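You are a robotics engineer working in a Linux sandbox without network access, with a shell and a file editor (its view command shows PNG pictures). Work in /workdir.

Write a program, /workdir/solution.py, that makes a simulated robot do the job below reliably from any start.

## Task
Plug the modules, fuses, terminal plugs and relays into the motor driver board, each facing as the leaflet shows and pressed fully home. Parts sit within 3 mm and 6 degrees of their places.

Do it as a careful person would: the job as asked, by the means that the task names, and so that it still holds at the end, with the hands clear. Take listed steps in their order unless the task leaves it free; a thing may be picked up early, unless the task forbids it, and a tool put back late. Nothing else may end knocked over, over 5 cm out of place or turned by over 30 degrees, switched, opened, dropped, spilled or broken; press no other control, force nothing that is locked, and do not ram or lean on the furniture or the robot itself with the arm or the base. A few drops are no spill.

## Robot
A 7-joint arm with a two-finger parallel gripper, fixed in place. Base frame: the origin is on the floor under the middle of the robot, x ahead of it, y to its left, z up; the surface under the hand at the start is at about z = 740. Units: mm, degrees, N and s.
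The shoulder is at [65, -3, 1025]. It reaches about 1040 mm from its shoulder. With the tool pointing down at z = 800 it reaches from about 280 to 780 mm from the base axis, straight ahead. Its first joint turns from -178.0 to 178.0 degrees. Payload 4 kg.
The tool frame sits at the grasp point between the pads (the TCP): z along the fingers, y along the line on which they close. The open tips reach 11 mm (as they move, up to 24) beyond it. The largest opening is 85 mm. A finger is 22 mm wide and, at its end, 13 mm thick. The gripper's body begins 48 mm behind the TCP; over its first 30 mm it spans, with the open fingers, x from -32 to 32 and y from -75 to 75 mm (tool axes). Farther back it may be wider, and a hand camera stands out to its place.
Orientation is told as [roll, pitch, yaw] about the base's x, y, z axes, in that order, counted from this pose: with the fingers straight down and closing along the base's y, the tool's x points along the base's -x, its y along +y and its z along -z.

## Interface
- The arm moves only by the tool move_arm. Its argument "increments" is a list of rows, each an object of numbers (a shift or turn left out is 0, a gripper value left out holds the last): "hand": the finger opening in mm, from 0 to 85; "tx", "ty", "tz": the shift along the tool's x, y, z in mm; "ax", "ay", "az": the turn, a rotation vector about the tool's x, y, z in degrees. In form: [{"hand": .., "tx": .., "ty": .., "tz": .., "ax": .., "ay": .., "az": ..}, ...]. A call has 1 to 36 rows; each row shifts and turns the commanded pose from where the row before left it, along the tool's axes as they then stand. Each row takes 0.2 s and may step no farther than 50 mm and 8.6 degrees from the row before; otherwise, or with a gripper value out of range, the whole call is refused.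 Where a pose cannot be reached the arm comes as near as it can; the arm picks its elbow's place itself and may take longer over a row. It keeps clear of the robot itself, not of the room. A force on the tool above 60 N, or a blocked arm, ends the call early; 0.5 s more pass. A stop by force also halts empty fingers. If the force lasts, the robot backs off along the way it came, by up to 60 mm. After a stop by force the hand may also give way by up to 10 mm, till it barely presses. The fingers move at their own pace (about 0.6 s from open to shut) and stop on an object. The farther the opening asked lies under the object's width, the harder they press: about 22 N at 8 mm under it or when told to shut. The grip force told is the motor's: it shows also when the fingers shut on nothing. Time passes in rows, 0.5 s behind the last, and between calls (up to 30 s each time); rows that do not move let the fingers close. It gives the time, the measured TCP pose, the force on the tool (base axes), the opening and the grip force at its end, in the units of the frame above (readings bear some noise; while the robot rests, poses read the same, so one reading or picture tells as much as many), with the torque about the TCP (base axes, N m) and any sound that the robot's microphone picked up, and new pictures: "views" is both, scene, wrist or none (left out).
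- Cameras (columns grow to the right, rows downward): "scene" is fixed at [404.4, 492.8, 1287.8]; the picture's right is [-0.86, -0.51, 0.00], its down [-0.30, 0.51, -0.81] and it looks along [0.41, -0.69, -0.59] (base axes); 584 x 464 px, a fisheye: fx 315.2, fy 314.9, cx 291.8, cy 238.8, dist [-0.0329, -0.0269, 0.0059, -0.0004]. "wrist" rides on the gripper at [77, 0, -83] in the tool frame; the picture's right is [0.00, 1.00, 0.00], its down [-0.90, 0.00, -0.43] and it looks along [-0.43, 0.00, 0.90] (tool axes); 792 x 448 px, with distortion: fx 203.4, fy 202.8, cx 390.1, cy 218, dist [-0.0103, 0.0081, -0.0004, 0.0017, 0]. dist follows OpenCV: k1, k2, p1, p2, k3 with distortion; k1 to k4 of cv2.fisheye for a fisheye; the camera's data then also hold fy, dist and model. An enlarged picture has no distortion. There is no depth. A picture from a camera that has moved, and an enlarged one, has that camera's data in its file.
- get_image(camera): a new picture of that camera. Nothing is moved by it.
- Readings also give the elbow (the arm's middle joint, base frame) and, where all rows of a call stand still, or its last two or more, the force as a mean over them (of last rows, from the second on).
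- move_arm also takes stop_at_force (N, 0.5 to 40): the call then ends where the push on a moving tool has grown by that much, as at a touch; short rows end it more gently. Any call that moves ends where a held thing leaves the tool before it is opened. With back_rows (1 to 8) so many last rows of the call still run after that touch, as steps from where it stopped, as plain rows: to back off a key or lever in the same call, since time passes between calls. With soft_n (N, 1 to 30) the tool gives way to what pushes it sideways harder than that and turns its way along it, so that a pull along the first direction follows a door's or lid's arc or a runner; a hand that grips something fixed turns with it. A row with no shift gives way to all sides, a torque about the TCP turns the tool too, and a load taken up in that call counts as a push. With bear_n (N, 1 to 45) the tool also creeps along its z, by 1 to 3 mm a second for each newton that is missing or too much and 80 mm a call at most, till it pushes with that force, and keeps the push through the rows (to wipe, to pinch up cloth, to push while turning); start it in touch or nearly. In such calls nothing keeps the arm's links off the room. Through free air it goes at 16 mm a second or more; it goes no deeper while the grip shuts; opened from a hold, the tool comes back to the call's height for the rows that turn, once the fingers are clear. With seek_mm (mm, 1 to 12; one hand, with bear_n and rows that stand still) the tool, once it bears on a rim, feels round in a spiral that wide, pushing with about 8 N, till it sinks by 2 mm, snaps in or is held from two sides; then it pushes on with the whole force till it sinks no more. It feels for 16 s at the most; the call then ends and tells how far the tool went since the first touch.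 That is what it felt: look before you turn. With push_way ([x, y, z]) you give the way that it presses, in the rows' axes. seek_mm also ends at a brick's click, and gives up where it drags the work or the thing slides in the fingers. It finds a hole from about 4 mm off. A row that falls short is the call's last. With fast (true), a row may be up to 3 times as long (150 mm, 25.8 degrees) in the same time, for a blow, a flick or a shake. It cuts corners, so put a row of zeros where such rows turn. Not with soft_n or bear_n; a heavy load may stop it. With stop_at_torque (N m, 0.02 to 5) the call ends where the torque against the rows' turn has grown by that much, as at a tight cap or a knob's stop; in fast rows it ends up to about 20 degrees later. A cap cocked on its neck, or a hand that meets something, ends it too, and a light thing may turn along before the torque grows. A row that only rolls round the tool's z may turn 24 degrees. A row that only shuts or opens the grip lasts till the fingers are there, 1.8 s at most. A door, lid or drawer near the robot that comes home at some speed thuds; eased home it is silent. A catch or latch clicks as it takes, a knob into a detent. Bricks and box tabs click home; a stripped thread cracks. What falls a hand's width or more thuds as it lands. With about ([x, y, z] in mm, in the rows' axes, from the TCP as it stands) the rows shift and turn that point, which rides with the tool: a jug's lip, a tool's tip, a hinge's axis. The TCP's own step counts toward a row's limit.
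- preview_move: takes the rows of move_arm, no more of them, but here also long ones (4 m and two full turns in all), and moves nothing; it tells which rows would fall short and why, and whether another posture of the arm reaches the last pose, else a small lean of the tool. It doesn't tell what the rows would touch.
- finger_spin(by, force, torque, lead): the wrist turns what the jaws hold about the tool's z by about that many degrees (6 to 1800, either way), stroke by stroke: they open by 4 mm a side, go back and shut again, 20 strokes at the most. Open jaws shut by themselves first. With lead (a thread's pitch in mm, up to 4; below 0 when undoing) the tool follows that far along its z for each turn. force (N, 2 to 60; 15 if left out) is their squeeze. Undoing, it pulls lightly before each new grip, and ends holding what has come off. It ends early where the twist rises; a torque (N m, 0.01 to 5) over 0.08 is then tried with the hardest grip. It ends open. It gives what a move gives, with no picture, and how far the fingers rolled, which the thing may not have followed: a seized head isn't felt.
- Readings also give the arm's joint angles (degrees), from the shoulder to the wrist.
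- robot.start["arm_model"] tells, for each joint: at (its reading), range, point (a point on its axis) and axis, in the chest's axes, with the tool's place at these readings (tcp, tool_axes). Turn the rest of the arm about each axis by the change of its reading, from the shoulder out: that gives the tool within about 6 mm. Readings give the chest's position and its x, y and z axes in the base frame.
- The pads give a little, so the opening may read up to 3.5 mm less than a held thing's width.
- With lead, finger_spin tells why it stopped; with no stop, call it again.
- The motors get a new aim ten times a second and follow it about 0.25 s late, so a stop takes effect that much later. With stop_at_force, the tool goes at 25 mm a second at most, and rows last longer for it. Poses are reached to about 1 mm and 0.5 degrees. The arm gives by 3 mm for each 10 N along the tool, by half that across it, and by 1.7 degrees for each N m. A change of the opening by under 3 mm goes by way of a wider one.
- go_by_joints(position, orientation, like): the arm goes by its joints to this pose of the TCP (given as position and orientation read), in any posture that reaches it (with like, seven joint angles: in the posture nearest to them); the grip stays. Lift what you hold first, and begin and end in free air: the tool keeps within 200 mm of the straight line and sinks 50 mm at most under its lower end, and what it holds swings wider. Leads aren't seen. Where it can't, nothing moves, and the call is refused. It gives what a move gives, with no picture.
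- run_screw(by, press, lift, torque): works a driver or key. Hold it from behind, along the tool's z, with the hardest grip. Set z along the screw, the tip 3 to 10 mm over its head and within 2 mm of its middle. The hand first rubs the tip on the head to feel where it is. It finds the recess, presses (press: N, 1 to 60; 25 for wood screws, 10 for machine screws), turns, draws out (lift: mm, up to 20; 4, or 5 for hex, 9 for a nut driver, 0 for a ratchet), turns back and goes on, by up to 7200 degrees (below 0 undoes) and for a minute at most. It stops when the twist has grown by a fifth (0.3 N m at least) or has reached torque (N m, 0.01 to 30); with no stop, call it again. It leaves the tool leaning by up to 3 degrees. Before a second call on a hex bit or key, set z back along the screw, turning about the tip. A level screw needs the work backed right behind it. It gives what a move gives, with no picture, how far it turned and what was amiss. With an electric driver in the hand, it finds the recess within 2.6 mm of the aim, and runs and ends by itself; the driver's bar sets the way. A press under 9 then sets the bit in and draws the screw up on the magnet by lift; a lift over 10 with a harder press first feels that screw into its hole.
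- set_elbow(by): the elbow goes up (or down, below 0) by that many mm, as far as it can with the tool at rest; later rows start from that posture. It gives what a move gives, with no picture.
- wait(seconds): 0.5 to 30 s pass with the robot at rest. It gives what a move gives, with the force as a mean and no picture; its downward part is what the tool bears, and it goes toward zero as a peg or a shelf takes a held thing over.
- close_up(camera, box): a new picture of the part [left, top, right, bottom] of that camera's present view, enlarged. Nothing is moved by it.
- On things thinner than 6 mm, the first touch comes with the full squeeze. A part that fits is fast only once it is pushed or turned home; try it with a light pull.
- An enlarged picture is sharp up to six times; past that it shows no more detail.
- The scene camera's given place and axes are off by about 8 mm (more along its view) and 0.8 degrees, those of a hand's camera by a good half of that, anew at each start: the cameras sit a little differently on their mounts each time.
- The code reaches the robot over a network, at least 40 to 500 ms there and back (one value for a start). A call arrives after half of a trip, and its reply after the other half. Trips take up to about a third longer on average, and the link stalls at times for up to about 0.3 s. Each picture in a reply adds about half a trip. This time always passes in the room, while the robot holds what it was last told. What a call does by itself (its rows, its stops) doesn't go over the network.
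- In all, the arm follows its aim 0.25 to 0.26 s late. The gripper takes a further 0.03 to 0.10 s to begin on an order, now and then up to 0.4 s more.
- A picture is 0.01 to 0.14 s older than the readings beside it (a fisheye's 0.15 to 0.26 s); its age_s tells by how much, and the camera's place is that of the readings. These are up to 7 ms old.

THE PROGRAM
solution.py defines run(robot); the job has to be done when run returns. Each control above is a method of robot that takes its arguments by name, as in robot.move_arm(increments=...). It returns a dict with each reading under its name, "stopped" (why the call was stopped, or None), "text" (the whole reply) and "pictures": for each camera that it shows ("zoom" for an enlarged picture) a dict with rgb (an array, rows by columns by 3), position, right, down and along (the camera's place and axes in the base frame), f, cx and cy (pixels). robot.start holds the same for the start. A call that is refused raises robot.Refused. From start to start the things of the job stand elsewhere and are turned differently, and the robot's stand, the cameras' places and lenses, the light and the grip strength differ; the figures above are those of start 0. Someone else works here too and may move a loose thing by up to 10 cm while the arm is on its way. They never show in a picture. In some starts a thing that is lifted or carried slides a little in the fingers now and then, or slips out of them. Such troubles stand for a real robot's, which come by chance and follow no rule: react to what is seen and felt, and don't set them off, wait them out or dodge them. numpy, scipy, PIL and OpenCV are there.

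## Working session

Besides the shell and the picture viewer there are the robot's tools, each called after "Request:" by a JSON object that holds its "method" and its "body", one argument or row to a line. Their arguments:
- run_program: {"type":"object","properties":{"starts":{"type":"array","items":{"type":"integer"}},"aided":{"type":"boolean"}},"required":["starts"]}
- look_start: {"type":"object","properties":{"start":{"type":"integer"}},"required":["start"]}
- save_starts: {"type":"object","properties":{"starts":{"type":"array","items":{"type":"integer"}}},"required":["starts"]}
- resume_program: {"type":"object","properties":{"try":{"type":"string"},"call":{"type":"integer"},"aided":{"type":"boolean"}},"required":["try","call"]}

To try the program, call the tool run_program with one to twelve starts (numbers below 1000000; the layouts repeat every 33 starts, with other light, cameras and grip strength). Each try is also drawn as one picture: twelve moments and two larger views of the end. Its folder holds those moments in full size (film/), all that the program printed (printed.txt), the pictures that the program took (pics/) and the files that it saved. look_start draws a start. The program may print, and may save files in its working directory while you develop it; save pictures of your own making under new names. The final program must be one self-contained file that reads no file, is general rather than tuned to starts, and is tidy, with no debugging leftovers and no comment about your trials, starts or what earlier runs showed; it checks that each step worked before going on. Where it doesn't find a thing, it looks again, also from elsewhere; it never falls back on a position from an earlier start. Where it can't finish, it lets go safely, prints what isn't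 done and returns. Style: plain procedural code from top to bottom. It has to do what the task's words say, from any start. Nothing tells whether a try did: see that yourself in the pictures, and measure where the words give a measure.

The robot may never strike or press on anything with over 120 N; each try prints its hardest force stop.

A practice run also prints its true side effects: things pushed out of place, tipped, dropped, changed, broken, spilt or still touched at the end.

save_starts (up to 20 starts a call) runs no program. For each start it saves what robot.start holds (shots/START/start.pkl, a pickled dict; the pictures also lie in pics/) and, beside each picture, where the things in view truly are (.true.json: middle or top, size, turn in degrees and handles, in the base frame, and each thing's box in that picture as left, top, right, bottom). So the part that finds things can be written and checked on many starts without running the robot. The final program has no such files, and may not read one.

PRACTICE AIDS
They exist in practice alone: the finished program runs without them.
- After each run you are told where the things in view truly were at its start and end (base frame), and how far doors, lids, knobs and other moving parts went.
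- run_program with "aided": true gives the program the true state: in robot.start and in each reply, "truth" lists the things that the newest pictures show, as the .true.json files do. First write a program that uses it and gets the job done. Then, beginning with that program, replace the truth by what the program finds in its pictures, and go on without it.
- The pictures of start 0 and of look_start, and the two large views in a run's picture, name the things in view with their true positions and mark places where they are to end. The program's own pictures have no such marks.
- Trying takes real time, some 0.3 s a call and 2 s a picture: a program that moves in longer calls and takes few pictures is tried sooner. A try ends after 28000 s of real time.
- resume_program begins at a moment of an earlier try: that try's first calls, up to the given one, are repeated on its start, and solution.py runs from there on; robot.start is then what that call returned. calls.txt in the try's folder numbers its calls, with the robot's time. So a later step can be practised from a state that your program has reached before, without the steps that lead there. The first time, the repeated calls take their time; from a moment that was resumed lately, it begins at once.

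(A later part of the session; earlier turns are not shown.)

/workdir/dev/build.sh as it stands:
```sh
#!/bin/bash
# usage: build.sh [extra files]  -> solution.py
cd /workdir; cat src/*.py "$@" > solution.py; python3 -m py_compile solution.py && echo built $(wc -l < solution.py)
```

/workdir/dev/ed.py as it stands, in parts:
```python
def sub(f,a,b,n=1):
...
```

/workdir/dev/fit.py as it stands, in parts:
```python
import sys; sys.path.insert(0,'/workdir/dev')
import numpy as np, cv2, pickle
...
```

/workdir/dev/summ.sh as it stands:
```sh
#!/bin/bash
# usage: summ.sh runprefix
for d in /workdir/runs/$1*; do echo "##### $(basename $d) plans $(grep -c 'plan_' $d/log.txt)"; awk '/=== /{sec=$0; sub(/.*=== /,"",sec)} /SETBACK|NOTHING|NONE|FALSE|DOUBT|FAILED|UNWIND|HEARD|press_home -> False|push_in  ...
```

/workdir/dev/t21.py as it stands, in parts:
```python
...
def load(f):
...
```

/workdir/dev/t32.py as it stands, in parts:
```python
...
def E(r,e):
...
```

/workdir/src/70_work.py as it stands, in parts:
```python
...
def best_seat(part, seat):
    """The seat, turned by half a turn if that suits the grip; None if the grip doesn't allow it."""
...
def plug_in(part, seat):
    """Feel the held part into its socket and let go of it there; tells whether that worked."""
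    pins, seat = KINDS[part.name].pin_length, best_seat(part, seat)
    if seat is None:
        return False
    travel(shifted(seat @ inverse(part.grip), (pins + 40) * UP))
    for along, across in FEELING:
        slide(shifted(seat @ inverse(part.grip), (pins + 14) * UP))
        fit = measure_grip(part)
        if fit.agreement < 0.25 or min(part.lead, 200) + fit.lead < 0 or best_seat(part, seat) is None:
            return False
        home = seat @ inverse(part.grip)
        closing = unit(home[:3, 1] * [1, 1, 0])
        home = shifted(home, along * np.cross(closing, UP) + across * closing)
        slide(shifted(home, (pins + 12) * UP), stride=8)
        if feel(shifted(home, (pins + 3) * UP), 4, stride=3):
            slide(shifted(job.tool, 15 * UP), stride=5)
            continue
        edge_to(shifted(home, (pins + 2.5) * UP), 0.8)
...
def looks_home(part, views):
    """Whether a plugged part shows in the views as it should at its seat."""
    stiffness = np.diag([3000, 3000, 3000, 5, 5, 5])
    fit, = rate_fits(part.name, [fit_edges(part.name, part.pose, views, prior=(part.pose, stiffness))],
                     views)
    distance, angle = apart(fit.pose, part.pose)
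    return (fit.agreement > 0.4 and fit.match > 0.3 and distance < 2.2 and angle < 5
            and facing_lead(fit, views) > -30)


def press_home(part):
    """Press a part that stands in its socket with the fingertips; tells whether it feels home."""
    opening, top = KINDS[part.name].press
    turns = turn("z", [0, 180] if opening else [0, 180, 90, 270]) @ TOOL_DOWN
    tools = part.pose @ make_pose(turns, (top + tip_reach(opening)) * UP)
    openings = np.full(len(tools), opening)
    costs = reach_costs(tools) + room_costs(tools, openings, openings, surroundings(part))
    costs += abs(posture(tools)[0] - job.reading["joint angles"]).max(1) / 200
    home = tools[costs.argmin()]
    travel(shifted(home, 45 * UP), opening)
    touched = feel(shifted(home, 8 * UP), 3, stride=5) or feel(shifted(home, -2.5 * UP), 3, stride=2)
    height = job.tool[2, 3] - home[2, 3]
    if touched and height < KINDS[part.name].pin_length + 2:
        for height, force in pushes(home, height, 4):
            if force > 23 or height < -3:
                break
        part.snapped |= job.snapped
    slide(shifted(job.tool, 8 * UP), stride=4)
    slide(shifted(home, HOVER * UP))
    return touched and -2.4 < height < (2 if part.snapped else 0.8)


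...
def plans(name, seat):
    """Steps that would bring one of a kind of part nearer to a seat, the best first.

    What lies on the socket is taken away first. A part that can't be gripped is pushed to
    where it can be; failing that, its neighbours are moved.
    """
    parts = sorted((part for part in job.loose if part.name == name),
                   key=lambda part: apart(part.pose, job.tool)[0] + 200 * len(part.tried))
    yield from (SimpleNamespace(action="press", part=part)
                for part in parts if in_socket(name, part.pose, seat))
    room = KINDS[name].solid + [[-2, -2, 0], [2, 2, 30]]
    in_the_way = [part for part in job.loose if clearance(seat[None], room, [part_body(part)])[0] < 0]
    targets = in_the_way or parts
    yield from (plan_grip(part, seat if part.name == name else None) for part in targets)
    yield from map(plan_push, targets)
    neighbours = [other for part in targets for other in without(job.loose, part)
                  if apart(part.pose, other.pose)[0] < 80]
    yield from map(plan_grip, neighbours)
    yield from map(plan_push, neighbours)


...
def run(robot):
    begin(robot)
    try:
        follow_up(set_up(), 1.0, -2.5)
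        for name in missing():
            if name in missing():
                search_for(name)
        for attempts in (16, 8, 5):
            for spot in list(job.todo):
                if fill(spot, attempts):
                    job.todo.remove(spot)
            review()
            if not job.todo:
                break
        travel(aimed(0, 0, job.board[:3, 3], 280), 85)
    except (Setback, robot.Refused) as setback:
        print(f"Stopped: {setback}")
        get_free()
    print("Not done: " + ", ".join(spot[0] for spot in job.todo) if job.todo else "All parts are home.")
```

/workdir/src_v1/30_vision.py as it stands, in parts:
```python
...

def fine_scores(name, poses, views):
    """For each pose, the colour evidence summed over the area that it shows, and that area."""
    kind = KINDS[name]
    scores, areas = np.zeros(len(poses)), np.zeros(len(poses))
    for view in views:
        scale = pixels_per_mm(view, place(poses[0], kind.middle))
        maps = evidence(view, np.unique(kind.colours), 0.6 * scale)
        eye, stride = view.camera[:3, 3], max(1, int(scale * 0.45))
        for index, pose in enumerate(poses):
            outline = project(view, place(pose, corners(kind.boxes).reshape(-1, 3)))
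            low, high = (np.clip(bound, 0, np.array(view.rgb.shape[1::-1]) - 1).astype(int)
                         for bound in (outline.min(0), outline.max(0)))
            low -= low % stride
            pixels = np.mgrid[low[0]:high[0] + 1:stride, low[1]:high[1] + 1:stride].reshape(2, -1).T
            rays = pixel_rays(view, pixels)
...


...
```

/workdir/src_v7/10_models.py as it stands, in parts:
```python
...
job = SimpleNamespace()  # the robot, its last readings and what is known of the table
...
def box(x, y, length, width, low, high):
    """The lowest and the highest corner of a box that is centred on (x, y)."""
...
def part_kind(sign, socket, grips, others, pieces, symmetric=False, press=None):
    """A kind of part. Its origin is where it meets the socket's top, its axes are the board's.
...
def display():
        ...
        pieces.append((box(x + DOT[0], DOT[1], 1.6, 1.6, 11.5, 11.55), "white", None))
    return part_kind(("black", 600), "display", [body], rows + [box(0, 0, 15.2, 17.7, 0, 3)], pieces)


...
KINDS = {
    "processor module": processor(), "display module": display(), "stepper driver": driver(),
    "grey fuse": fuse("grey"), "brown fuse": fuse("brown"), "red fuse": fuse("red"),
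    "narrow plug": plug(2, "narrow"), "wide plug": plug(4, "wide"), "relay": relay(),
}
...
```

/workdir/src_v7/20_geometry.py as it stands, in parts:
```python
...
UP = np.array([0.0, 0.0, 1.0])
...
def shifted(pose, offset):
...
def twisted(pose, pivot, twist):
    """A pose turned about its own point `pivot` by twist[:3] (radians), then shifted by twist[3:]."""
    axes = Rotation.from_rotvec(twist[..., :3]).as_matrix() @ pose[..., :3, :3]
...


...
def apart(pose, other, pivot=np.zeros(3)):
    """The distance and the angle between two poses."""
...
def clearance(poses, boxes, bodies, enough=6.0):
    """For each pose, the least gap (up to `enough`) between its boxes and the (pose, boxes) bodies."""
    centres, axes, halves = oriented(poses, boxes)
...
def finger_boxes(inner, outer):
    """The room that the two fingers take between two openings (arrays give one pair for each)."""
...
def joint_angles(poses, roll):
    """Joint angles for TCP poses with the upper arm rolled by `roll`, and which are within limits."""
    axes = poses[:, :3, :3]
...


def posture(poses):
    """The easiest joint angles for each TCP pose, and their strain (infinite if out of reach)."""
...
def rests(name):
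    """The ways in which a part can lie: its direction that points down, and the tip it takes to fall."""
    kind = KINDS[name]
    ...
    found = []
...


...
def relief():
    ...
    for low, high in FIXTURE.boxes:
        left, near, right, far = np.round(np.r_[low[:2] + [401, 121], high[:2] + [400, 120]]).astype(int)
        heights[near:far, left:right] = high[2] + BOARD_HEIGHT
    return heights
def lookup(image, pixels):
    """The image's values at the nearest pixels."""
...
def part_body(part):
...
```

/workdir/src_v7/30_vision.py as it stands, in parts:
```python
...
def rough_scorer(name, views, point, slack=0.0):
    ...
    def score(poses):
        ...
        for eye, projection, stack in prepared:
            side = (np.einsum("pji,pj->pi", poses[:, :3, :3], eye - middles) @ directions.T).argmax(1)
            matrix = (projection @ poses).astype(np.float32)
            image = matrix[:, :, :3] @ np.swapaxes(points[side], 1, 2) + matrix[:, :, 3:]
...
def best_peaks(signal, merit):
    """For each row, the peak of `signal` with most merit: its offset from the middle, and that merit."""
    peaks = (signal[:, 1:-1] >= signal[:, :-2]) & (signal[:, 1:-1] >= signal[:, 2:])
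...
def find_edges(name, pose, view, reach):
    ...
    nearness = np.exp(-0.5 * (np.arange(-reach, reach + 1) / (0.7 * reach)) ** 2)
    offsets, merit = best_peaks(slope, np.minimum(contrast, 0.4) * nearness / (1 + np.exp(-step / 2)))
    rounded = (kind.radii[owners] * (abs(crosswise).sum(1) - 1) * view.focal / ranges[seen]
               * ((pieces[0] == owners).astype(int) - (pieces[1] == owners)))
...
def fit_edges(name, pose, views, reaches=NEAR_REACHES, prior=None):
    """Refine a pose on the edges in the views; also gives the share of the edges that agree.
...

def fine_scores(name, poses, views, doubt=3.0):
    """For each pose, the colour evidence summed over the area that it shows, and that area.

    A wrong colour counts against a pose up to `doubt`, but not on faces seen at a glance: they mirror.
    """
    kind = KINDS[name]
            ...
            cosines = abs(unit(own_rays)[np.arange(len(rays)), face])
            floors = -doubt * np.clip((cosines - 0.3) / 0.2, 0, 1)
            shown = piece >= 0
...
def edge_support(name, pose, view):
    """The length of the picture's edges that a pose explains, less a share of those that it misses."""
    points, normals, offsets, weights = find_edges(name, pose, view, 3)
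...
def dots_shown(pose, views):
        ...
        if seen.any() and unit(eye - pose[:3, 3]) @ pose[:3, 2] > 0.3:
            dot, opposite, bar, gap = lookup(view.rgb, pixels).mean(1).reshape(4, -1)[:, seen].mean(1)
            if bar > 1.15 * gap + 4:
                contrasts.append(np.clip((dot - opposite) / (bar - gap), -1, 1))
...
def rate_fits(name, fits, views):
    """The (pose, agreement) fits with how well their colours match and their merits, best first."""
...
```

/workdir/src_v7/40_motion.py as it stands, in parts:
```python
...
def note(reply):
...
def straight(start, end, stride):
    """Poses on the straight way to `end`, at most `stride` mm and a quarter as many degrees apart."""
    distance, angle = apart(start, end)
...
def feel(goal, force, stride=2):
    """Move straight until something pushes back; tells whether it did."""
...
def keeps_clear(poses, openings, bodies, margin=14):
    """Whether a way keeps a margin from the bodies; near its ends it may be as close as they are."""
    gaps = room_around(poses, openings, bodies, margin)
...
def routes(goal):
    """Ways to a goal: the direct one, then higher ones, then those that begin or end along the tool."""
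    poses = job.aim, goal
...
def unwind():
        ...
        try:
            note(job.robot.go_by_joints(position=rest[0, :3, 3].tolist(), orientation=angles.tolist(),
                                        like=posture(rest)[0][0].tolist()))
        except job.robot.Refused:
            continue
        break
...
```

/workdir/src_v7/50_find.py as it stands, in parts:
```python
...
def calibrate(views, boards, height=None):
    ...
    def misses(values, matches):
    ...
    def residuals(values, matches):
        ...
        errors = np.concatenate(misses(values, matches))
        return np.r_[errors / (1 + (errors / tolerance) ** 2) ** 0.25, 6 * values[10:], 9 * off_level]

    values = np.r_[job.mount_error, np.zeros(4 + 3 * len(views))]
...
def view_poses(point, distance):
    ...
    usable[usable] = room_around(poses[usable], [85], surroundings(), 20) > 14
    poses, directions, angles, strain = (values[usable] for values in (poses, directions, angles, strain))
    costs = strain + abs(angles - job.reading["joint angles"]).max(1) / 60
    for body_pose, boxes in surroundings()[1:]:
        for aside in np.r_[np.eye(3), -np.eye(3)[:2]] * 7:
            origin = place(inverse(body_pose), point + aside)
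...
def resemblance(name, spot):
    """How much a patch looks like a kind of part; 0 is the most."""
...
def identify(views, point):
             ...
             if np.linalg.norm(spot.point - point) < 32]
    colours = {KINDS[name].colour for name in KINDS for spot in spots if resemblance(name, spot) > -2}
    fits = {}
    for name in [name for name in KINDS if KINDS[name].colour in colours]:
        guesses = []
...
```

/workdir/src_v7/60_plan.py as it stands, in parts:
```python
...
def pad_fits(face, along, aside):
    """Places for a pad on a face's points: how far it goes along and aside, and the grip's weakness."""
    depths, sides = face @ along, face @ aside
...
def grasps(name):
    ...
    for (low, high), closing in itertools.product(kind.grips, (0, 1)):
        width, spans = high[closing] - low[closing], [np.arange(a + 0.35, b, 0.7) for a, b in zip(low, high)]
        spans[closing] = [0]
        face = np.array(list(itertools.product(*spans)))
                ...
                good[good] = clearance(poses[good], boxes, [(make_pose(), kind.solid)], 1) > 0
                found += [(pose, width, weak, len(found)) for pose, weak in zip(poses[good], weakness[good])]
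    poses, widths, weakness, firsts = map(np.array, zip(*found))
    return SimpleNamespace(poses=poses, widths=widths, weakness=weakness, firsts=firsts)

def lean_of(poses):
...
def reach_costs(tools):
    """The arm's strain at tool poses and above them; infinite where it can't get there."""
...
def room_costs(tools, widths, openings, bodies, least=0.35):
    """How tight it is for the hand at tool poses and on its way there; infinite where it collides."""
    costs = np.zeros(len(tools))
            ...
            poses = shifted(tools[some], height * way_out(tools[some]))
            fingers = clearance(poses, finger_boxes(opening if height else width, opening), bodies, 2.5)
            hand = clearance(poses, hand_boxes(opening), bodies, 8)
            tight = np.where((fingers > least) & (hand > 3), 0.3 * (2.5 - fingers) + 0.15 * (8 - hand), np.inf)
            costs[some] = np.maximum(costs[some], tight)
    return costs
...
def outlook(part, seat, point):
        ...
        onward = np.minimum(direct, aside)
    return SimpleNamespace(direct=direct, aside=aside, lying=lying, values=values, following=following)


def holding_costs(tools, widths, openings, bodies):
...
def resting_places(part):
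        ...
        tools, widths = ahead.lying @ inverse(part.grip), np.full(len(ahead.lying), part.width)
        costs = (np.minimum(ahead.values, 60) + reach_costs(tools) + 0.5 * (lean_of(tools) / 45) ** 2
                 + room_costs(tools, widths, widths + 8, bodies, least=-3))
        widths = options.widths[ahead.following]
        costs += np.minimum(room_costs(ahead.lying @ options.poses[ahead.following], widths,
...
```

```bash
cd /workdir; python3 - <<'E'
import sys; sys.path.insert(0,'/workdir/dev')
from ed import *
f='src/10_models.py'
sub(f,'''    return part_kind(("black", 600), "display", [body], rows + [box(0, 0, 15.2, 17.7, 0, 3)], pieces)
''','''    foot = box(0, 0, 15.2, 17.7, 0, 3)
    return part_kind(("black", 600), "display", [body], rows + [foot], pieces)
''')
f='src/20_geometry.py'
sub(f,'''"""A pose turned about its own point `pivot` by twist[:3] (radians), then shifted by twist[3:]."""''','''"""A pose turned about its own point `pivot` by twist[:3] (radians), shifted by twist[3:]."""''')
sub(f,'''"""For each pose, the least gap (up to `enough`) between its boxes and the (pose, boxes) bodies."""''','''"""For each pose, the least gap (up to `enough`) from its boxes to the (pose, boxes) bodies."""''')
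sub(f,'''"""Joint angles for TCP poses with the upper arm rolled by `roll`, and which are within limits."""''','''"""Joint angles for TCP poses with the upper arm rolled by `roll`, and which are in range."""''')
sub(f,'''"""The ways in which a part can lie: its direction that points down, and the tip it takes to fall."""''','''"""The ways a part can lie: its direction that points down, and the tip it takes to fall."""''')
sub(f,'''        left, near, right, far = np.round(np.r_[low[:2] + [401, 121], high[:2] + [400, 120]]).astype(int)
''','''        left, near = np.round(low[:2] + [401, 121]).astype(int)
        right, far = np.round(high[:2] + [400, 120]).astype(int)
''')
f='src/30_vision.py'
sub(f,'''            side = (np.einsum("pji,pj->pi", poses[:, :3, :3], eye - middles) @ directions.T).argmax(1)
''','''            sights = np.einsum("pji,pj->pi", poses[:, :3, :3], eye - middles)
            side = (sights @ directions.T).argmax(1)
''')
sub(f,'''"""For each row, the peak of `signal` with most merit: its offset from the middle, and that merit."""''','''"""For each row, the peak of `signal` with most merit: its offset from the middle, its merit."""'''.replace("the peak of `signal` with most merit: its offset from the middle, its merit","the signal's peak with most merit: its offset from the middle, its merit"))
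sub(f,'''    offsets, merit = best_peaks(slope, np.minimum(contrast, 0.4) * nearness / (1 + np.exp(-step / 2)))
''','''    merit = np.minimum(contrast, 0.4) * nearness / (1 + np.exp(-step / 2))
    offsets, merit = best_peaks(slope, merit)
''')
sub(f,'''    A wrong colour counts against a pose up to `doubt`, but not on faces seen at a glance: they mirror.
''','''    A wrong colour counts against a pose, but not on faces seen at a glance: they mirror.
''')
sub(f,'def fine_scores(name, poses, views, doubt=3.0):','def fine_scores(name, poses, views):')
sub(f,'floors = -doubt * np.clip','floors = -3 * np.clip')
sub(f,'''"""The length of the picture's edges that a pose explains, less a share of those that it misses."""''','''"""The length of the picture's edges that a pose explains, less a share of those it misses."""''')
sub(f,'''            dot, opposite, bar, gap = lookup(view.rgb, pixels).mean(1).reshape(4, -1)[:, seen].mean(1)
''','''            greys = lookup(view.rgb, pixels).mean(1).reshape(4, -1)
            dot, opposite, bar, gap = greys[:, seen].mean(1)
''')
f='src/40_motion.py'
sub(f,'''"""Poses on the straight way to `end`, at most `stride` mm and a quarter as many degrees apart."""''','''"""Poses on the straight way to `end`, at most `stride` mm and `stride` / 4 degrees apart."""''')
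sub(f,'''"""Whether a way keeps a margin from the bodies; near its ends it may be as close as they are."""''','''"""Whether a way keeps a margin from the bodies; near its ends it may be as close as those."""''')
sub(f,'''"""Ways to a goal: the direct one, then higher ones, then those that begin or end along the tool."""''','''"""Ways to a goal: the direct one, higher ones, then those that begin or end along the tool."""''')
sub(f,'''            note(job.robot.go_by_joints(position=rest[0, :3, 3].tolist(), orientation=angles.tolist(),
                                        like=posture(rest)[0][0].tolist()))
''','''            note(job.robot.go_by_joints(
                position=rest[0, :3, 3].tolist(), orientation=angles.tolist(),
                like=posture(rest)[0][0].tolist()))
''')
f='src/50_find.py'
sub(f,'''        return np.r_[errors / (1 + (errors / tolerance) ** 2) ** 0.25, 6 * values[10:], 9 * off_level]
''','''        errors /= (1 + (errors / tolerance) ** 2) ** 0.25
        return np.r_[errors, 6 * values[10:], 9 * off_level]
''')
sub(f,'''    poses, directions, angles, strain = (values[usable] for values in (poses, directions, angles, strain))
    costs = strain + abs(angles - job.reading["joint angles"]).max(1) / 60
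''','''    costs = strain + abs(angles - job.reading["joint angles"]).max(1) / 60
    poses, directions, costs = poses[usable], directions[usable], costs[usable]
''')
sub(f,'''    colours = {KINDS[name].colour for name in KINDS for spot in spots if resemblance(name, spot) > -2}
''','''    colours = {KINDS[name].colour for name in KINDS for spot in spots
               if resemblance(name, spot) > -2}
''')
f='src/60_plan.py'
sub(f,'''"""Places for a pad on a face's points: how far it goes along and aside, and the grip's weakness."""''','''"""Places for a pad on a face's points: how far along and aside, and the grip's weakness."""''')
sub(f,'''        width, spans = high[closing] - low[closing], [np.arange(a + 0.35, b, 0.7) for a, b in zip(low, high)]
''','''        width = high[closing] - low[closing]
        spans = [np.arange(a + 0.35, b, 0.7) for a, b in zip(low, high)]
''')
sub(f,'''                found += [(pose, width, weak, len(found)) for pose, weak in zip(poses[good], weakness[good])]
''','''                found += [(pose, width, weak, len(found))
                          for pose, weak in zip(poses[good], weakness[good])]
''')
sub(f,'''"""How tight it is for the hand at tool poses and on its way there; infinite where it collides."""''','''"""How tight it is for the hand at tool poses and on its way there; infinite if it collides."""''')
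sub(f,'''            fingers = clearance(poses, finger_boxes(opening if height else width, opening), bodies, 2.5)
''','''            inner = opening if height else width
            fingers = clearance(poses, finger_boxes(inner, opening), bodies, 2.5)
''')
sub(f,'''            tight = np.where((fingers > least) & (hand > 3), 0.3 * (2.5 - fingers) + 0.15 * (8 - hand), np.inf)
''','''            tight = 0.3 * (2.5 - fingers) + 0.15 * (8 - hand)
            tight[(fingers <= least) | (hand <= 3)] = np.inf
''')
sub(f,'''    return SimpleNamespace(direct=direct, aside=aside, lying=lying, values=values, following=following)
''','''    return SimpleNamespace(direct=direct, aside=aside, lying=lying, values=values,
                           following=following)
''')
sub(f,'''        costs = (np.minimum(ahead.values, 60) + reach_costs(tools) + 0.5 * (lean_of(tools) / 45) ** 2
                 + room_costs(tools, widths, widths + 8, bodies, least=-3))
''','''        costs = np.minimum(ahead.values, 60) + 0.5 * (lean_of(tools) / 45) ** 2
        costs += reach_costs(tools) + room_costs(tools, widths, widths + 8, bodies, least=-3)
''')
f='src/70_work.py'
sub(f,'''        if fit.agreement < 0.25 or min(part.lead, 200) + fit.lead < 0 or best_seat(part, seat) is None:
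''','''        faces_wrong = min(part.lead, 200) + fit.lead < 0
        if fit.agreement < 0.25 or faces_wrong or best_seat(part, seat) is None:
''')
sub(f,'''    stiffness = np.diag([3000, 3000, 3000, 5, 5, 5])
    fit, = rate_fits(part.name, [fit_edges(part.name, part.pose, views, prior=(part.pose, stiffness))],
                     views)
''','''    prior = part.pose, np.diag([3000, 3000, 3000, 5, 5, 5])
    fit, = rate_fits(part.name, [fit_edges(part.name, part.pose, views, prior=prior)], views)
''')
sub(f,'''    touched = feel(shifted(home, 8 * UP), 3, stride=5) or feel(shifted(home, -2.5 * UP), 3, stride=2)
''','''    touched = feel(shifted(home, 8 * UP), 3, stride=5) or feel(shifted(home, -2.5 * UP), 3)
''')
sub(f,'''    in_the_way = [part for part in job.loose if clearance(seat[None], room, [part_body(part)])[0] < 0]
''','''    in_the_way = [part for part in job.loose
                  if clearance(seat[None], room, [part_body(part)])[0] < 0]
''')
sub(f,'''    print("Not done: " + ", ".join(spot[0] for spot in job.todo) if job.todo else "All parts are home.")''','''    left = ", ".join(spot[0] for spot in job.todo)
    print(f"Not done: {left}" if left else "All parts are home.")''')
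E
awk 'length>100{print FILENAME":"FNR": "length": "$0}' src/*.py; grep -n 'doubt' src/*.py; dev/build.sh; python3 -m pyflakes solution.py 2>&1 | head
```

```text
src/60_plan.py:210:    doubts = np.where(bites > 2.5, 5 / np.maximum(bites, 2) + (offsets / 4) ** 2, np.inf)
src/60_plan.py:216:    return tools, doubts + (overhangs / 25) ** 2 + 2 * abs(np.sin(np.radians(sways)))
built 2421
python3.13: No module named pyflakes
```

```bash
cd /workdir/dev; for i in $(seq 1 55); do [ -f /tmp/t35_0.pkl -a -f /tmp/t35_1.pkl ] && break; sleep 10; done; cat > t36.py <<'E'
import pickle,numpy as np
from t32 import E
np.set_printoptions(precision=1,suppress=True,linewidth=200)
R=pickle.load(open('/tmp/t35_0.pkl','rb'))+pickle.load(open('/tmp/t35_1.pkl','rb'))
L=[];P=[]
for r in R:
    if r['err'] is None: continue
    e=E(r,r['err']); l=np.minimum(np.maximum(e[:,0]-.7,0)**2+.5*np.maximum(e[:,1]-.7,0)**2+(np.maximum(e[:,2]-1,0)/3)**2+(np.maximum(e[:,3]-1,0)/3)**2,6)[0]
    L.append(l);P.append(r['pushed'])
    if l>0.7: print(r['run'],r['n'],r['name'],r['pushed'],r['err'],r['err0'],'%.2f'%r['agree'])
L=np.array(L);P=np.array(P); print(L[~P].mean(),(L[~P]>1).sum(),L[P].mean(), np.percentile([r['agree'] for r in R],[0,1,5,50]))
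E
python3 t36.py
```

```text
025_start11 98 grey fuse False [ 1.7 -0.   0.6 -0.2 -1.6  3. ] [ 0.8 -0.1  0.6 -2.8 -4.2  3. ] 0.56
025_start17 103 wide plug True [  0.1   0.4  -3.4 -13.6   0.8  15. ] [ -0.2  -1.   -6.2 -14.8  -0.7  15. ] 0.72
025_start17 104 wide plug True [ -0.2   0.5  -3.1 -15.3   0.9  20. ] [ -0.5  -0.2  -1.9 -19.9  -1.1  20. ] 0.68
025_start17 105 wide plug True [ -0.6  -0.1  -3.8 -15.3   2.1  19. ] [ -0.6  -1.1  -3.1 -18.7  -0.2  19. ] 0.61
025_start17 106 wide plug True [  0.2   0.1  -4.9 -20.3   1.7  25. ] [  0.2  -0.9  -4.5 -22.5  -0.   25. ] 0.79
029_start12 106 red fuse True [  1.8  -0.1  -1.3 -15.3  -2.   25. ] [ -1.2   0.2  -1.2 -24.6  -0.1  25. ] 0.82
029_start12 107 red fuse True [  3.2   0.5  -4.2 -33.2  -0.4  43. ] [  0.6   0.6  -2.  -41.6   1.1  43. ] 0.85
030_start17 31 wide plug False [ 0.2 -0.2  1.9 -0.7 -0.7  3. ] [ 0.8 -0.8  2.7 -2.7 -0.   3. ] 0.83
031_start13 83 brown fuse False [ 1.1 -0.6  1.3 -2.4  0.  89. ] [ 1.6 -0.5  1.  -2.2  0.6 89. ] 0.86
031_start14 101 wide plug False [-0.7 -1.5 -1.   0.3  0.7  1. ] [-1.  -1.1 -1.1 -0.8 -1.2  1. ] 0.73
034_start38 66 grey fuse False [ 1.6  0.2  0.3  0.9 -1.6  1. ] [ 1.2  0.3  0.2 -0.6 -1.1  1. ] 0.80
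034_start44 144 relay False [-0.6  0.5  2.7  0.5  0.   0. ] [-0.3 -0.2  4.   0.2 -0.1  0. ] 0.43
025_start11 141 wide plug True [0.3 0.2 0.  4.  0.4 1. ] [-1.9  0.3 -1.6 -0.8  0.4  1. ] 0.57
025_start11 142 wide plug True [ 0.1 -0.   0.8  4.5 -0.7  1. ] [-2.   0.  -0.9 -0.5  0.3  1. ] 0.56
025_start19 90 brown fuse False [ 1.7 -0.   0.3  0.1 -2.9  2. ] [ 0.9  0.5  1.8 -1.9 -2.8  2. ] 0.54
028_start16 101 grey fuse False [ 1.2 -0.1  0.3  1.1  3.1  2. ] [-0.2 -0.   0.  -1.9  3.   2. ] 0.59
028_start3 72 grey fuse False [ 1.6 -0.3 -0.4 -0.3  2.   3. ] [ 0.8 -0.3 -0.1 -3.   2.1  3. ] 0.64
028_start4 116 wide plug False [-0.2 -0.5 -0.  -4.6 -0.4 90. ] [ 0.1 -0.3 -0.1  0.2 -0.9 90. ] 0.63
029_start6 139 brown fuse True [-0.3  0.2 -0.3  4.4  1.   0. ] [ 0.   0.2 -0.5  0.3  0.2  0. ] 0.77
030_start17 39 wide plug True [ 0.  -0.3  1.2  6.2 -0.9  0. ] [-1.3 -0.1  0.3  0.3 -0.6  0. ] 0.64
034_start69 66 grey fuse False [ 0.1  0.2  0.4 -0.9 -3.7  7. ] [ 0.6  0.   0.4 -6.6 -3.3  7. ] 0.68
0.05385334885062507 5 1.6892100407047792 [0.3 0.5 0.6 0.8]
```

```bash
cd /workdir; python3 - <<'E'
import glob,re,collections
C=collections.Counter()
for d in sorted(glob.glob('runs/02[3-9]_*')+glob.glob('runs/03*')):
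    try: L=open(d+'/log.txt').read().split('\n')
    except: continue
    seq=[];nm=''
    for l in L:
        if 'plan_' in l or 'END' in l:
            if seq:
                C[''.join(seq)]+=1
                if len(seq)>1: print(d[5:],nm,''.join(seq))
            seq=[]
        m=re.search(r'measure_grip -> (\w+ \w+)',l)
        if m: nm=m[1]
        if 'push_in' in l: seq.append('S' if 'snap True' in l else 'T' if '-> True' in l else 'f')
print(C)
E
dev/build.sh dev/trace.py
```

```text
025_start11 wide plug fS
025_start11 wide plug ffS
025_start11 relay v165 ffffS
025_start17 wide plug fffT
028_start1 relay v116 fffS
029_start12 red fuse fT
029_start6 brown fuse fS
029_start7 relay v135 fffS
029_start8 relay v119 fS
030_start17 wide plug fS
031_start18 brown fuse fT
Counter({'S': 290, 'fS': 4, 'fffS': 2, 'fT': 2, 'ffS': 1, 'ffffS': 1, 'fffT': 1, 'T': 1})
built 2524
```

Request:
{"method": "run_program", "body": {
  "starts": [42,33,75,51],
  "aided": true
}}

```text
start 42: the program ran to its end; ended at 2029 s after 1069 calls; force stops 0; side effects: none; picture: runs/035_start42/film.png
truly, at the start (base frame, mm): plug-in relay middle [384.0, 103.0, 761.0], turned -103.0 degrees; plug-in relay middle [348.0, 254.0, 761.0], turned -112.0 degrees; plug-in relay middle [491.0, -181.0, 765.0], turned 100.0 degrees; stepper driver middle [692.0, 383.0, 751.0], turned 134.0 degrees; stepper driver middle [598.0, 390.0, 755.0], turned -30.0 degrees; stepper driver middle [695.0, -220.0, 751.0], turned -77.0 degrees; wide terminal plug middle [605.0, 288.0, 749.0], turned 112.0 degrees; wide terminal plug middle [368.0, -13.0, 750.0], turned 69.0 degrees; wide terminal plug middle [713.0, -154.0, 750.0], turned -87.0 degrees; display module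 middle [440.0, 38.0, 749.0], turned -159.0 degrees; processor module middle [454.0, 358.0, 746.0], turned -100.0 degrees; narrow terminal plug middle [456.0, 485.0, 750.0], turned 135.0 degrees; red blade fuse middle [388.0, 505.0, 742.0], turned 119.0 degrees; brown blade fuse middle [694.0, -35.0, 742.0], turned 25.0 degrees; grey blade fuse middle [663.0, 308.0, 742.0], turned -91.0 degrees
truly, at the end (base frame, mm): plug-in relay middle [621.0, 230.0, 780.0], turned -90.0 degrees; plug-in relay middle [621.0, 180.0, 780.0], turned -90.0 degrees; plug-in relay middle [621.0, 130.0, 780.0], turned -90.0 degrees; stepper driver middle [561.0, 130.0, 767.0], turned -90.0 degrees; stepper driver middle [561.0, 180.0, 767.0], turned -90.0 degrees; stepper driver middle [561.0, 230.0, 767.0], turned -90.0 degrees; wide terminal plug middle [505.0, 180.0, 767.0], turned -90.0 degrees; wide terminal plug middle [505.0, 230.0, 767.0], turned -90.0 degrees; wide terminal plug middle [505.0, 130.0, 766.0], turned -90.0 degrees; display module middle [621.0, 70.0, 765.0], turned -90.0 degrees; processor module middle [561.0, 70.0, 763.0], turned -90.0 degrees; narrow terminal plug middle [505.0, 70.0, 766.0], turned -90.0 degrees; red blade fuse middle [507.0, 10.0, 767.0], turned -90.0 degrees; brown blade fuse middle [561.0, 10.0, 767.0], turned -90.0 degrees; grey blade fuse middle [621.0, 10.0, 768.0], turned 90.0 degrees; leaflet middle [862.0, 160.0, 873.0], turned -80.0 degrees
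PROCESSOR: it slipped out of the fingers
PROCESSOR: the fingers didn't close on it as planned
PROCESSOR: the fingers didn't close on it as planned
PROCESSOR: the fingers didn't close on it as planned
All parts are home.

start 33: the program ran to its end; ended at 1690 s after 991 calls; force stops 0; side effects: none; picture: runs/035_start33/film.png
truly, at the start (base frame, mm): plug-in relay middle [622.0, 499.0, 761.0], turned 155.0 degrees; plug-in relay middle [408.0, 157.0, 761.0], turned -77.0 degrees; plug-in relay middle [775.0, -301.0, 761.0], turned 145.0 degrees; stepper driver middle [441.0, 103.0, 751.0], turned -149.0 degrees; stepper driver middle [743.0, 451.0, 751.0], turned 32.0 degrees; stepper driver middle [699.0, -95.0, 750.0], turned 90.0 degrees; wide terminal plug middle [535.0, 283.0, 751.0], turned 142.0 degrees; wide terminal plug middle [569.0, -75.0, 754.0], turned -158.0 degrees; wide terminal plug middle [715.0, -222.0, 750.0], turned 178.0 degrees; display module middle [461.0, -81.0, 749.0], turned -29.0 degrees; processor module middle [727.0, 256.0, 747.0], turned -156.0 degrees; narrow terminal plug middle [703.0, 472.0, 750.0], turned 19.0 degrees; brown blade fuse middle [455.0, 6.0, 742.0], turned -87.0 degrees; grey blade fuse middle [468.0, 241.0, 742.0], turned 35.0 degrees
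truly, at the end (base frame, mm): plug-in relay middle [671.0, 130.0, 780.0], turned -90.0 degrees; plug-in relay middle [671.0, 180.0, 780.0], turned -90.0 degrees; plug-in relay middle [671.0, 80.0, 780.0], turned -90.0 degrees; stepper driver middle [611.0, 180.0, 767.0], turned -90.0 degrees; stepper driver middle [611.0, 130.0, 767.0], turned -90.0 degrees; stepper driver middle [611.0, 80.0, 767.0], turned -90.0 degrees; wide terminal plug middle [555.0, 130.0, 766.0], turned -90.0 degrees; wide terminal plug middle [555.0, 180.0, 767.0], turned -90.0 degrees; wide terminal plug middle [555.0, 80.0, 766.0], turned -90.0 degrees; display module middle [671.0, 20.0, 765.0], turned -90.0 degrees; processor module middle [611.0, 20.0, 763.0], turned -90.0 degrees; narrow terminal plug middle [555.0, 20.0, 766.0], turned -90.0 degrees; red blade fuse middle [557.0, -40.0, 768.0], turned -90.0 degrees; brown blade fuse middle [611.0, -40.0, 767.0], turned -90.0 degrees; grey blade fuse middle [671.0, -40.0, 767.0], turned 90.0 degrees; leaflet middle [877.0, 167.0, 873.0], turned -93.0 degrees
PROCESSOR: it isn't where it was
All parts are home.

start 75: the program ran to its end; ended at 1567 s after 882 calls; force stops 0; side effects: none; picture: runs/035_start75/film.png
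truly, at the start (base frame, mm): plug-in relay middle [384.0, 103.0, 761.0], turned -103.0 degrees; plug-in relay middle [348.0, 254.0, 761.0], turned -112.0 degrees; plug-in relay middle [491.0, -181.0, 765.0], turned 100.0 degrees; stepper driver middle [692.0, 383.0, 751.0], turned 134.0 degrees; stepper driver middle [598.0, 390.0, 755.0], turned -30.0 degrees; stepper driver middle [695.0, -220.0, 751.0], turned -77.0 degrees; wide terminal plug middle [605.0, 288.0, 749.0], turned 112.0 degrees; wide terminal plug middle [368.0, -13.0, 750.0], turned 69.0 degrees; wide terminal plug middle [713.0, -154.0, 750.0], turned -87.0 degrees; display module middle [440.0, 38.0, 749.0], turned -159.0 degrees; processor module middle [454.0, 358.0, 746.0], turned -100.0 degrees; narrow terminal plug middle [456.0, 485.0, 750.0], turned 135.0 degrees; red blade fuse middle [388.0, 505.0, 742.0], turned 119.0 degrees; brown blade fuse middle [694.0, -35.0, 742.0], turned 25.0 degrees; grey blade fuse middle [663.0, 308.0, 742.0], turned -91.0 degrees
truly, at the end (base frame, mm): plug-in relay middle [621.0, 230.0, 780.0], turned -90.0 degrees; plug-in relay middle [621.0, 180.0, 780.0], turned -90.0 degrees; plug-in relay middle [621.0, 130.0, 780.0], turned -90.0 degrees; stepper driver middle [561.0, 130.0, 767.0], turned -90.0 degrees; stepper driver middle [561.0, 180.0, 767.0], turned -90.0 degrees; stepper driver middle [561.0, 230.0, 767.0], turned -90.0 degrees; wide terminal plug middle [505.0, 180.0, 766.0], turned -91.0 degrees; wide terminal plug middle [505.0, 230.0, 767.0], turned -90.0 degrees; wide terminal plug middle [505.0, 130.0, 766.0], turned -90.0 degrees; display module middle [621.0, 70.0, 765.0], turned -90.0 degrees; processor module middle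 [561.0, 70.0, 763.0], turned -90.0 degrees; narrow terminal plug middle [505.0, 70.0, 766.0], turned -90.0 degrees; red blade fuse middle [507.0, 10.0, 767.0], turned -90.0 degrees; brown blade fuse middle [561.0, 10.0, 767.0], turned -90.0 degrees; grey blade fuse middle [621.0, 10.0, 767.0], turned 90.0 degrees; leaflet middle [862.0, 160.0, 873.0], turned -80.0 degrees
All parts are home.

start 51: the program ran to its end; ended at 2531 s after 1213 calls; force stops 0; side effects: none; picture: runs/035_start51/film.png
truly, at the start (base frame, mm): plug-in relay middle [547.0, 392.0, 761.0], turned -175.0 degrees; plug-in relay middle [846.0, 434.0, 761.0], turned 98.0 degrees; plug-in relay middle [561.0, -264.0, 761.0], turned -103.0 degrees; stepper driver middle [653.0, 281.0, 749.0], turned -174.0 degrees; stepper driver middle [530.0, 464.0, 751.0], turned -146.0 degrees; stepper driver middle [779.0, 105.0, 747.0], turned 132.0 degrees; wide terminal plug middle [507.0, 94.0, 750.0], turned 66.0 degrees; wide terminal plug middle [773.0, 38.0, 750.0], turned 12.0 degrees; wide terminal plug middle [748.0, -96.0, 754.0], turned -76.0 degrees; display module middle [513.0, 159.0, 749.0], turned -25.0 degrees; processor module middle [534.0, 218.0, 747.0], turned -117.0 degrees; narrow terminal plug middle [540.0, 300.0, 750.0], turned 152.0 degrees; red blade fuse middle [765.0, 162.0, 745.0], turned 133.0 degrees; brown blade fuse middle [648.0, -178.0, 746.0], turned -41.0 degrees
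truly, at the end (base frame, mm): plug-in relay middle [721.0, 230.0, 780.0], turned -90.0 degrees; plug-in relay middle [721.0, 180.0, 780.0], turned -90.0 degrees; plug-in relay middle [721.0, 130.0, 780.0], turned -91.0 degrees; stepper driver middle [661.0, 230.0, 767.0], turned -90.0 degrees; stepper driver middle [661.0, 180.0, 767.0], turned -90.0 degrees; stepper driver middle [661.0, 130.0, 767.0], turned -90.0 degrees; wide terminal plug middle [605.0, 230.0, 767.0], turned -89.0 degrees; wide terminal plug middle [605.0, 180.0, 767.0], turned -90.0 degrees; wide terminal plug middle [605.0, 130.0, 766.0], turned -90.0 degrees; display module middle [721.0, 70.0, 765.0], turned -90.0 degrees; processor module middle [661.0, 70.0, 763.0], turned -90.0 degrees; narrow terminal plug middle [605.0, 70.0, 766.0], turned -89.0 degrees; red blade fuse middle [607.0, 10.0, 767.0], turned 90.0 degrees; brown blade fuse middle [661.0, 10.0, 767.0], turned 90.0 degrees; grey blade fuse middle [721.0, 10.0, 768.0], turned 90.0 degrees; leaflet middle [955.0, 52.0, 873.0], turned -73.0 degrees
DISPLAY: it isn't where it was
FUSE 2 A: it isn't where it was
FUSE 10 A: there is no free way for the arm
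All parts are home.
```

```bash
cd /workdir; dev/summ.sh 035 | grep -v 'press_home -> True'; python3 dev/fin.py 035
```

```text
##### 035_start33 plans 21
[PROCESSOR] 309.1 shift_seen -> None v45 agree 0.04
[PROCESSOR] 309.1 pick SETBACK it isn't where it was 
[PROCESSOR] 314.4 inspect -> NOTHING at [727. 256. 747.]
[PROCESSOR] 314.4 search_for ('processor module', array([727.08, 256.48, 746.91]))
[FUSE 10 A]1004.7 push_in -> False snap False off [ 3.1 -0.8 -0.4] | 5.0:0 3.6:3 1.0:3 0.3:6 0.1:9 -0.1:12 -0.1:14 -0.4:21
[FUSE 10 A]1018.1 push_in -> False snap False off [ 1.7 -0.6 0.5] | 5.2:-0 2.1:1 0.5:2
[FUSE 10 A]1038.8 push_in -> True snap False off [ 2.1 0.5 -1.5] | 5.7:2 5.4:6 5.2:9 4.9:14 -0.0:8 -0.2:12 -0.4:15 -0.7:20 -1.5:23
[FUSE 10 A]1052.7 make_sure -> False
[MOTOR 3]1316.4 unwind UNWIND [-21.1, 67.9, -82.0, 87.2, -112.4, -83.6, 26.8]
[RELAY 3]1690.3 END cpu 380 pics 147 todo []
##### 035_start42 plans 25
[] 1.0 unwind UNWIND [119.6, -42.2, 79.2, 86.3, 42.1, 99.9, 144.8]
[] 168.0 unwind UNWIND [-13.9, 50.4, -57.8, 132.4, 143.4, 29.3, 18.8]
[PROCESSOR] 419.7 note -> HEARD None STOPPED stopped in row 17: the held thing left the tool; the commanded pose is now the measured on F [0.5, -3.5, -0.9] open 35.5
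[PROCESSOR] 419.7 travel SETBACK it slipped out of the fingers short 0
[PROCESSOR] 419.7 search_for ('processor module', array([537.82, 142.01, 812.3 ]))
[PROCESSOR] 480.1 unwind UNWIND [34.1, 59.7, 52.7, 87.5, 114.0, -99.5, -139.9]
[PROCESSOR] 529.1 pick SETBACK the fingers didn't close on it as planned 
   (x3)
[RELAY 3]2028.7 END cpu 696 pics 163 todo []
##### 035_start51 plans 38
[DISPLAY] 416.0 shift_seen -> None v48 agree 0.00
[DISPLAY] 416.0 pick SETBACK it isn't where it was 
[DISPLAY] 425.9 inspect -> NOTHING at [513. 159. 749.]
[DISPLAY] 425.9 search_for ('display module', array([512.82, 158.7 , 748.57]))
[DRIVER 3] 861.1 press_home -> False stepper driver snap True | 
[FUSE 2 A] 892.4 plan_grip -> #9 NONE grey fuse [696.9 349.4 746. ] tilt 87 yaw 163
[FUSE 2 A] 892.4 plan_push -> #10 grey fuse [696.9 349.4 746. ] tilt 87 yaw 163 cost 3.1 PUSH [-0. -1. 0.] L63 lean 12 up [ 0.21 0. -0.98]
[FUSE 2 A] 960.8 shift_seen -> None v84 agree 0.60
[FUSE 2 A] 960.8 pick SETBACK it isn't where it was 
[FUSE 5 A]1058.5 plan_grip -> #13 NONE brown fuse [ 647.5 -177.9 746. ] tilt 87 yaw 139
[FUSE 5 A]1058.5 plan_push -> #14 brown fuse [ 647.5 -177.9 746. ] tilt 87 yaw 139 cost 2.5 PUSH [0. 1. 0.] L42 lean 0 up [ 0. 0. -1.]
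[FUSE 5 A]1160.6 unwind UNWIND [-24.3, 44.2, -37.7, 116.3, 123.0, 27.2, 66.9]
[FUSE 10 A]1193.3 plan_grip -> #16 NONE red fuse [765.1 162. 744.9] tilt 97 yaw -47
[FUSE 10 A]1193.3 plan_push -> #17 red fuse [765.1 162. 744.9] tilt 97 yaw -47 cost 2.4 PUSH [-0. -1. 0.] L35 lean 7 up [ 0.12 0. -0.99]
[FUSE 10 A]1241.2 plan_grip -> #18 NONE red fuse [771.1 135.7 742. ] tilt 87 yaw 3
[FUSE 10 A]1241.2 plan_push -> #19 red fuse [771.1 135.7 742. ] tilt 87 yaw 3 cost 3.7 PUSH [ 0.26 -0.97 0. ] L70 lean 12 up [ 0.1 -0.19 -0.98]
[FUSE 10 A]1291.1 plan_grip -> #20 NONE red fuse [772. 86.3 742. ] tilt 87 yaw -43
[FUSE 10 A]1291.1 plan_push -> #21 red fuse [772. 86.3 742. ] tilt 87 yaw -43 cost 6.1 PUSH [ 0.26 -0.97 0. ] L7 lean 24 up [-0.38 -0.13 -0.91]
[FUSE 10 A]1343.6 plan_grip -> #22 NONE red fuse [773.3 80.5 742. ] tilt 87 yaw -43
[FUSE 10 A]1343.6 plan_push -> #23 red fuse [773.3 80.5 742. ] tilt 87 yaw -43 cost 5.4 PUSH [ 0.5 -0.87 0. ] L35 lean 22 up [ 0.3 -0.22 -0.93]
[FUSE 10 A]1396.9 plan_grip -> #24 NONE red fuse [774.8 76.2 742. ] tilt 87 yaw -45
[FUSE 10 A]1396.9 plan_push -> #25 red fuse [774.8 76.2 742. ] tilt 87 yaw -45 cost 7.7 PUSH [-0.26 0.97 0. ] L7 lean 8 up [-0.14 0. -0.99]
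[FUSE 10 A]1449.5 plan_grip -> #26 NONE red fuse [774.5 77.8 742.1] tilt 87 yaw -46
[FUSE 10 A]1449.5 plan_push -> #27 red fuse [774.5 77.8 742.1] tilt 87 yaw -46 cost 5.5 PUSH [ 0.5 -0.87 0. ] L35 lean 23 up [-0.27 0.29 -0.92]
[FUSE 10 A]1587.9 travel SETBACK there is no free way for the arm short 0
[MOTOR 3]2061.2 press_home -> False wide plug snap True | 
[RELAY 3]2440.1 press_home -> False relay snap True | 
[RELAY 3]2530.3 END cpu 608 pics 187 todo []
##### 035_start75 plans 19
[FUSE 5 A] 769.8 unwind UNWIND [33.1, 60.6, 70.2, 78.8, 123.5, -78.9, -53.0]
[RELAY 3]1566.7 END cpu 388 pics 131 todo []
035_start33 
035_start42 
035_start51 
035_start75 
{'name': 'plug-in relay', 'centre': [621.0, 130.0, 780.0], 'size': [22.0, 28.0, 42.0], 'yaw': -90.0, 'tilt': 0, 'foot_top_z': [759.0, 801.0]}
```

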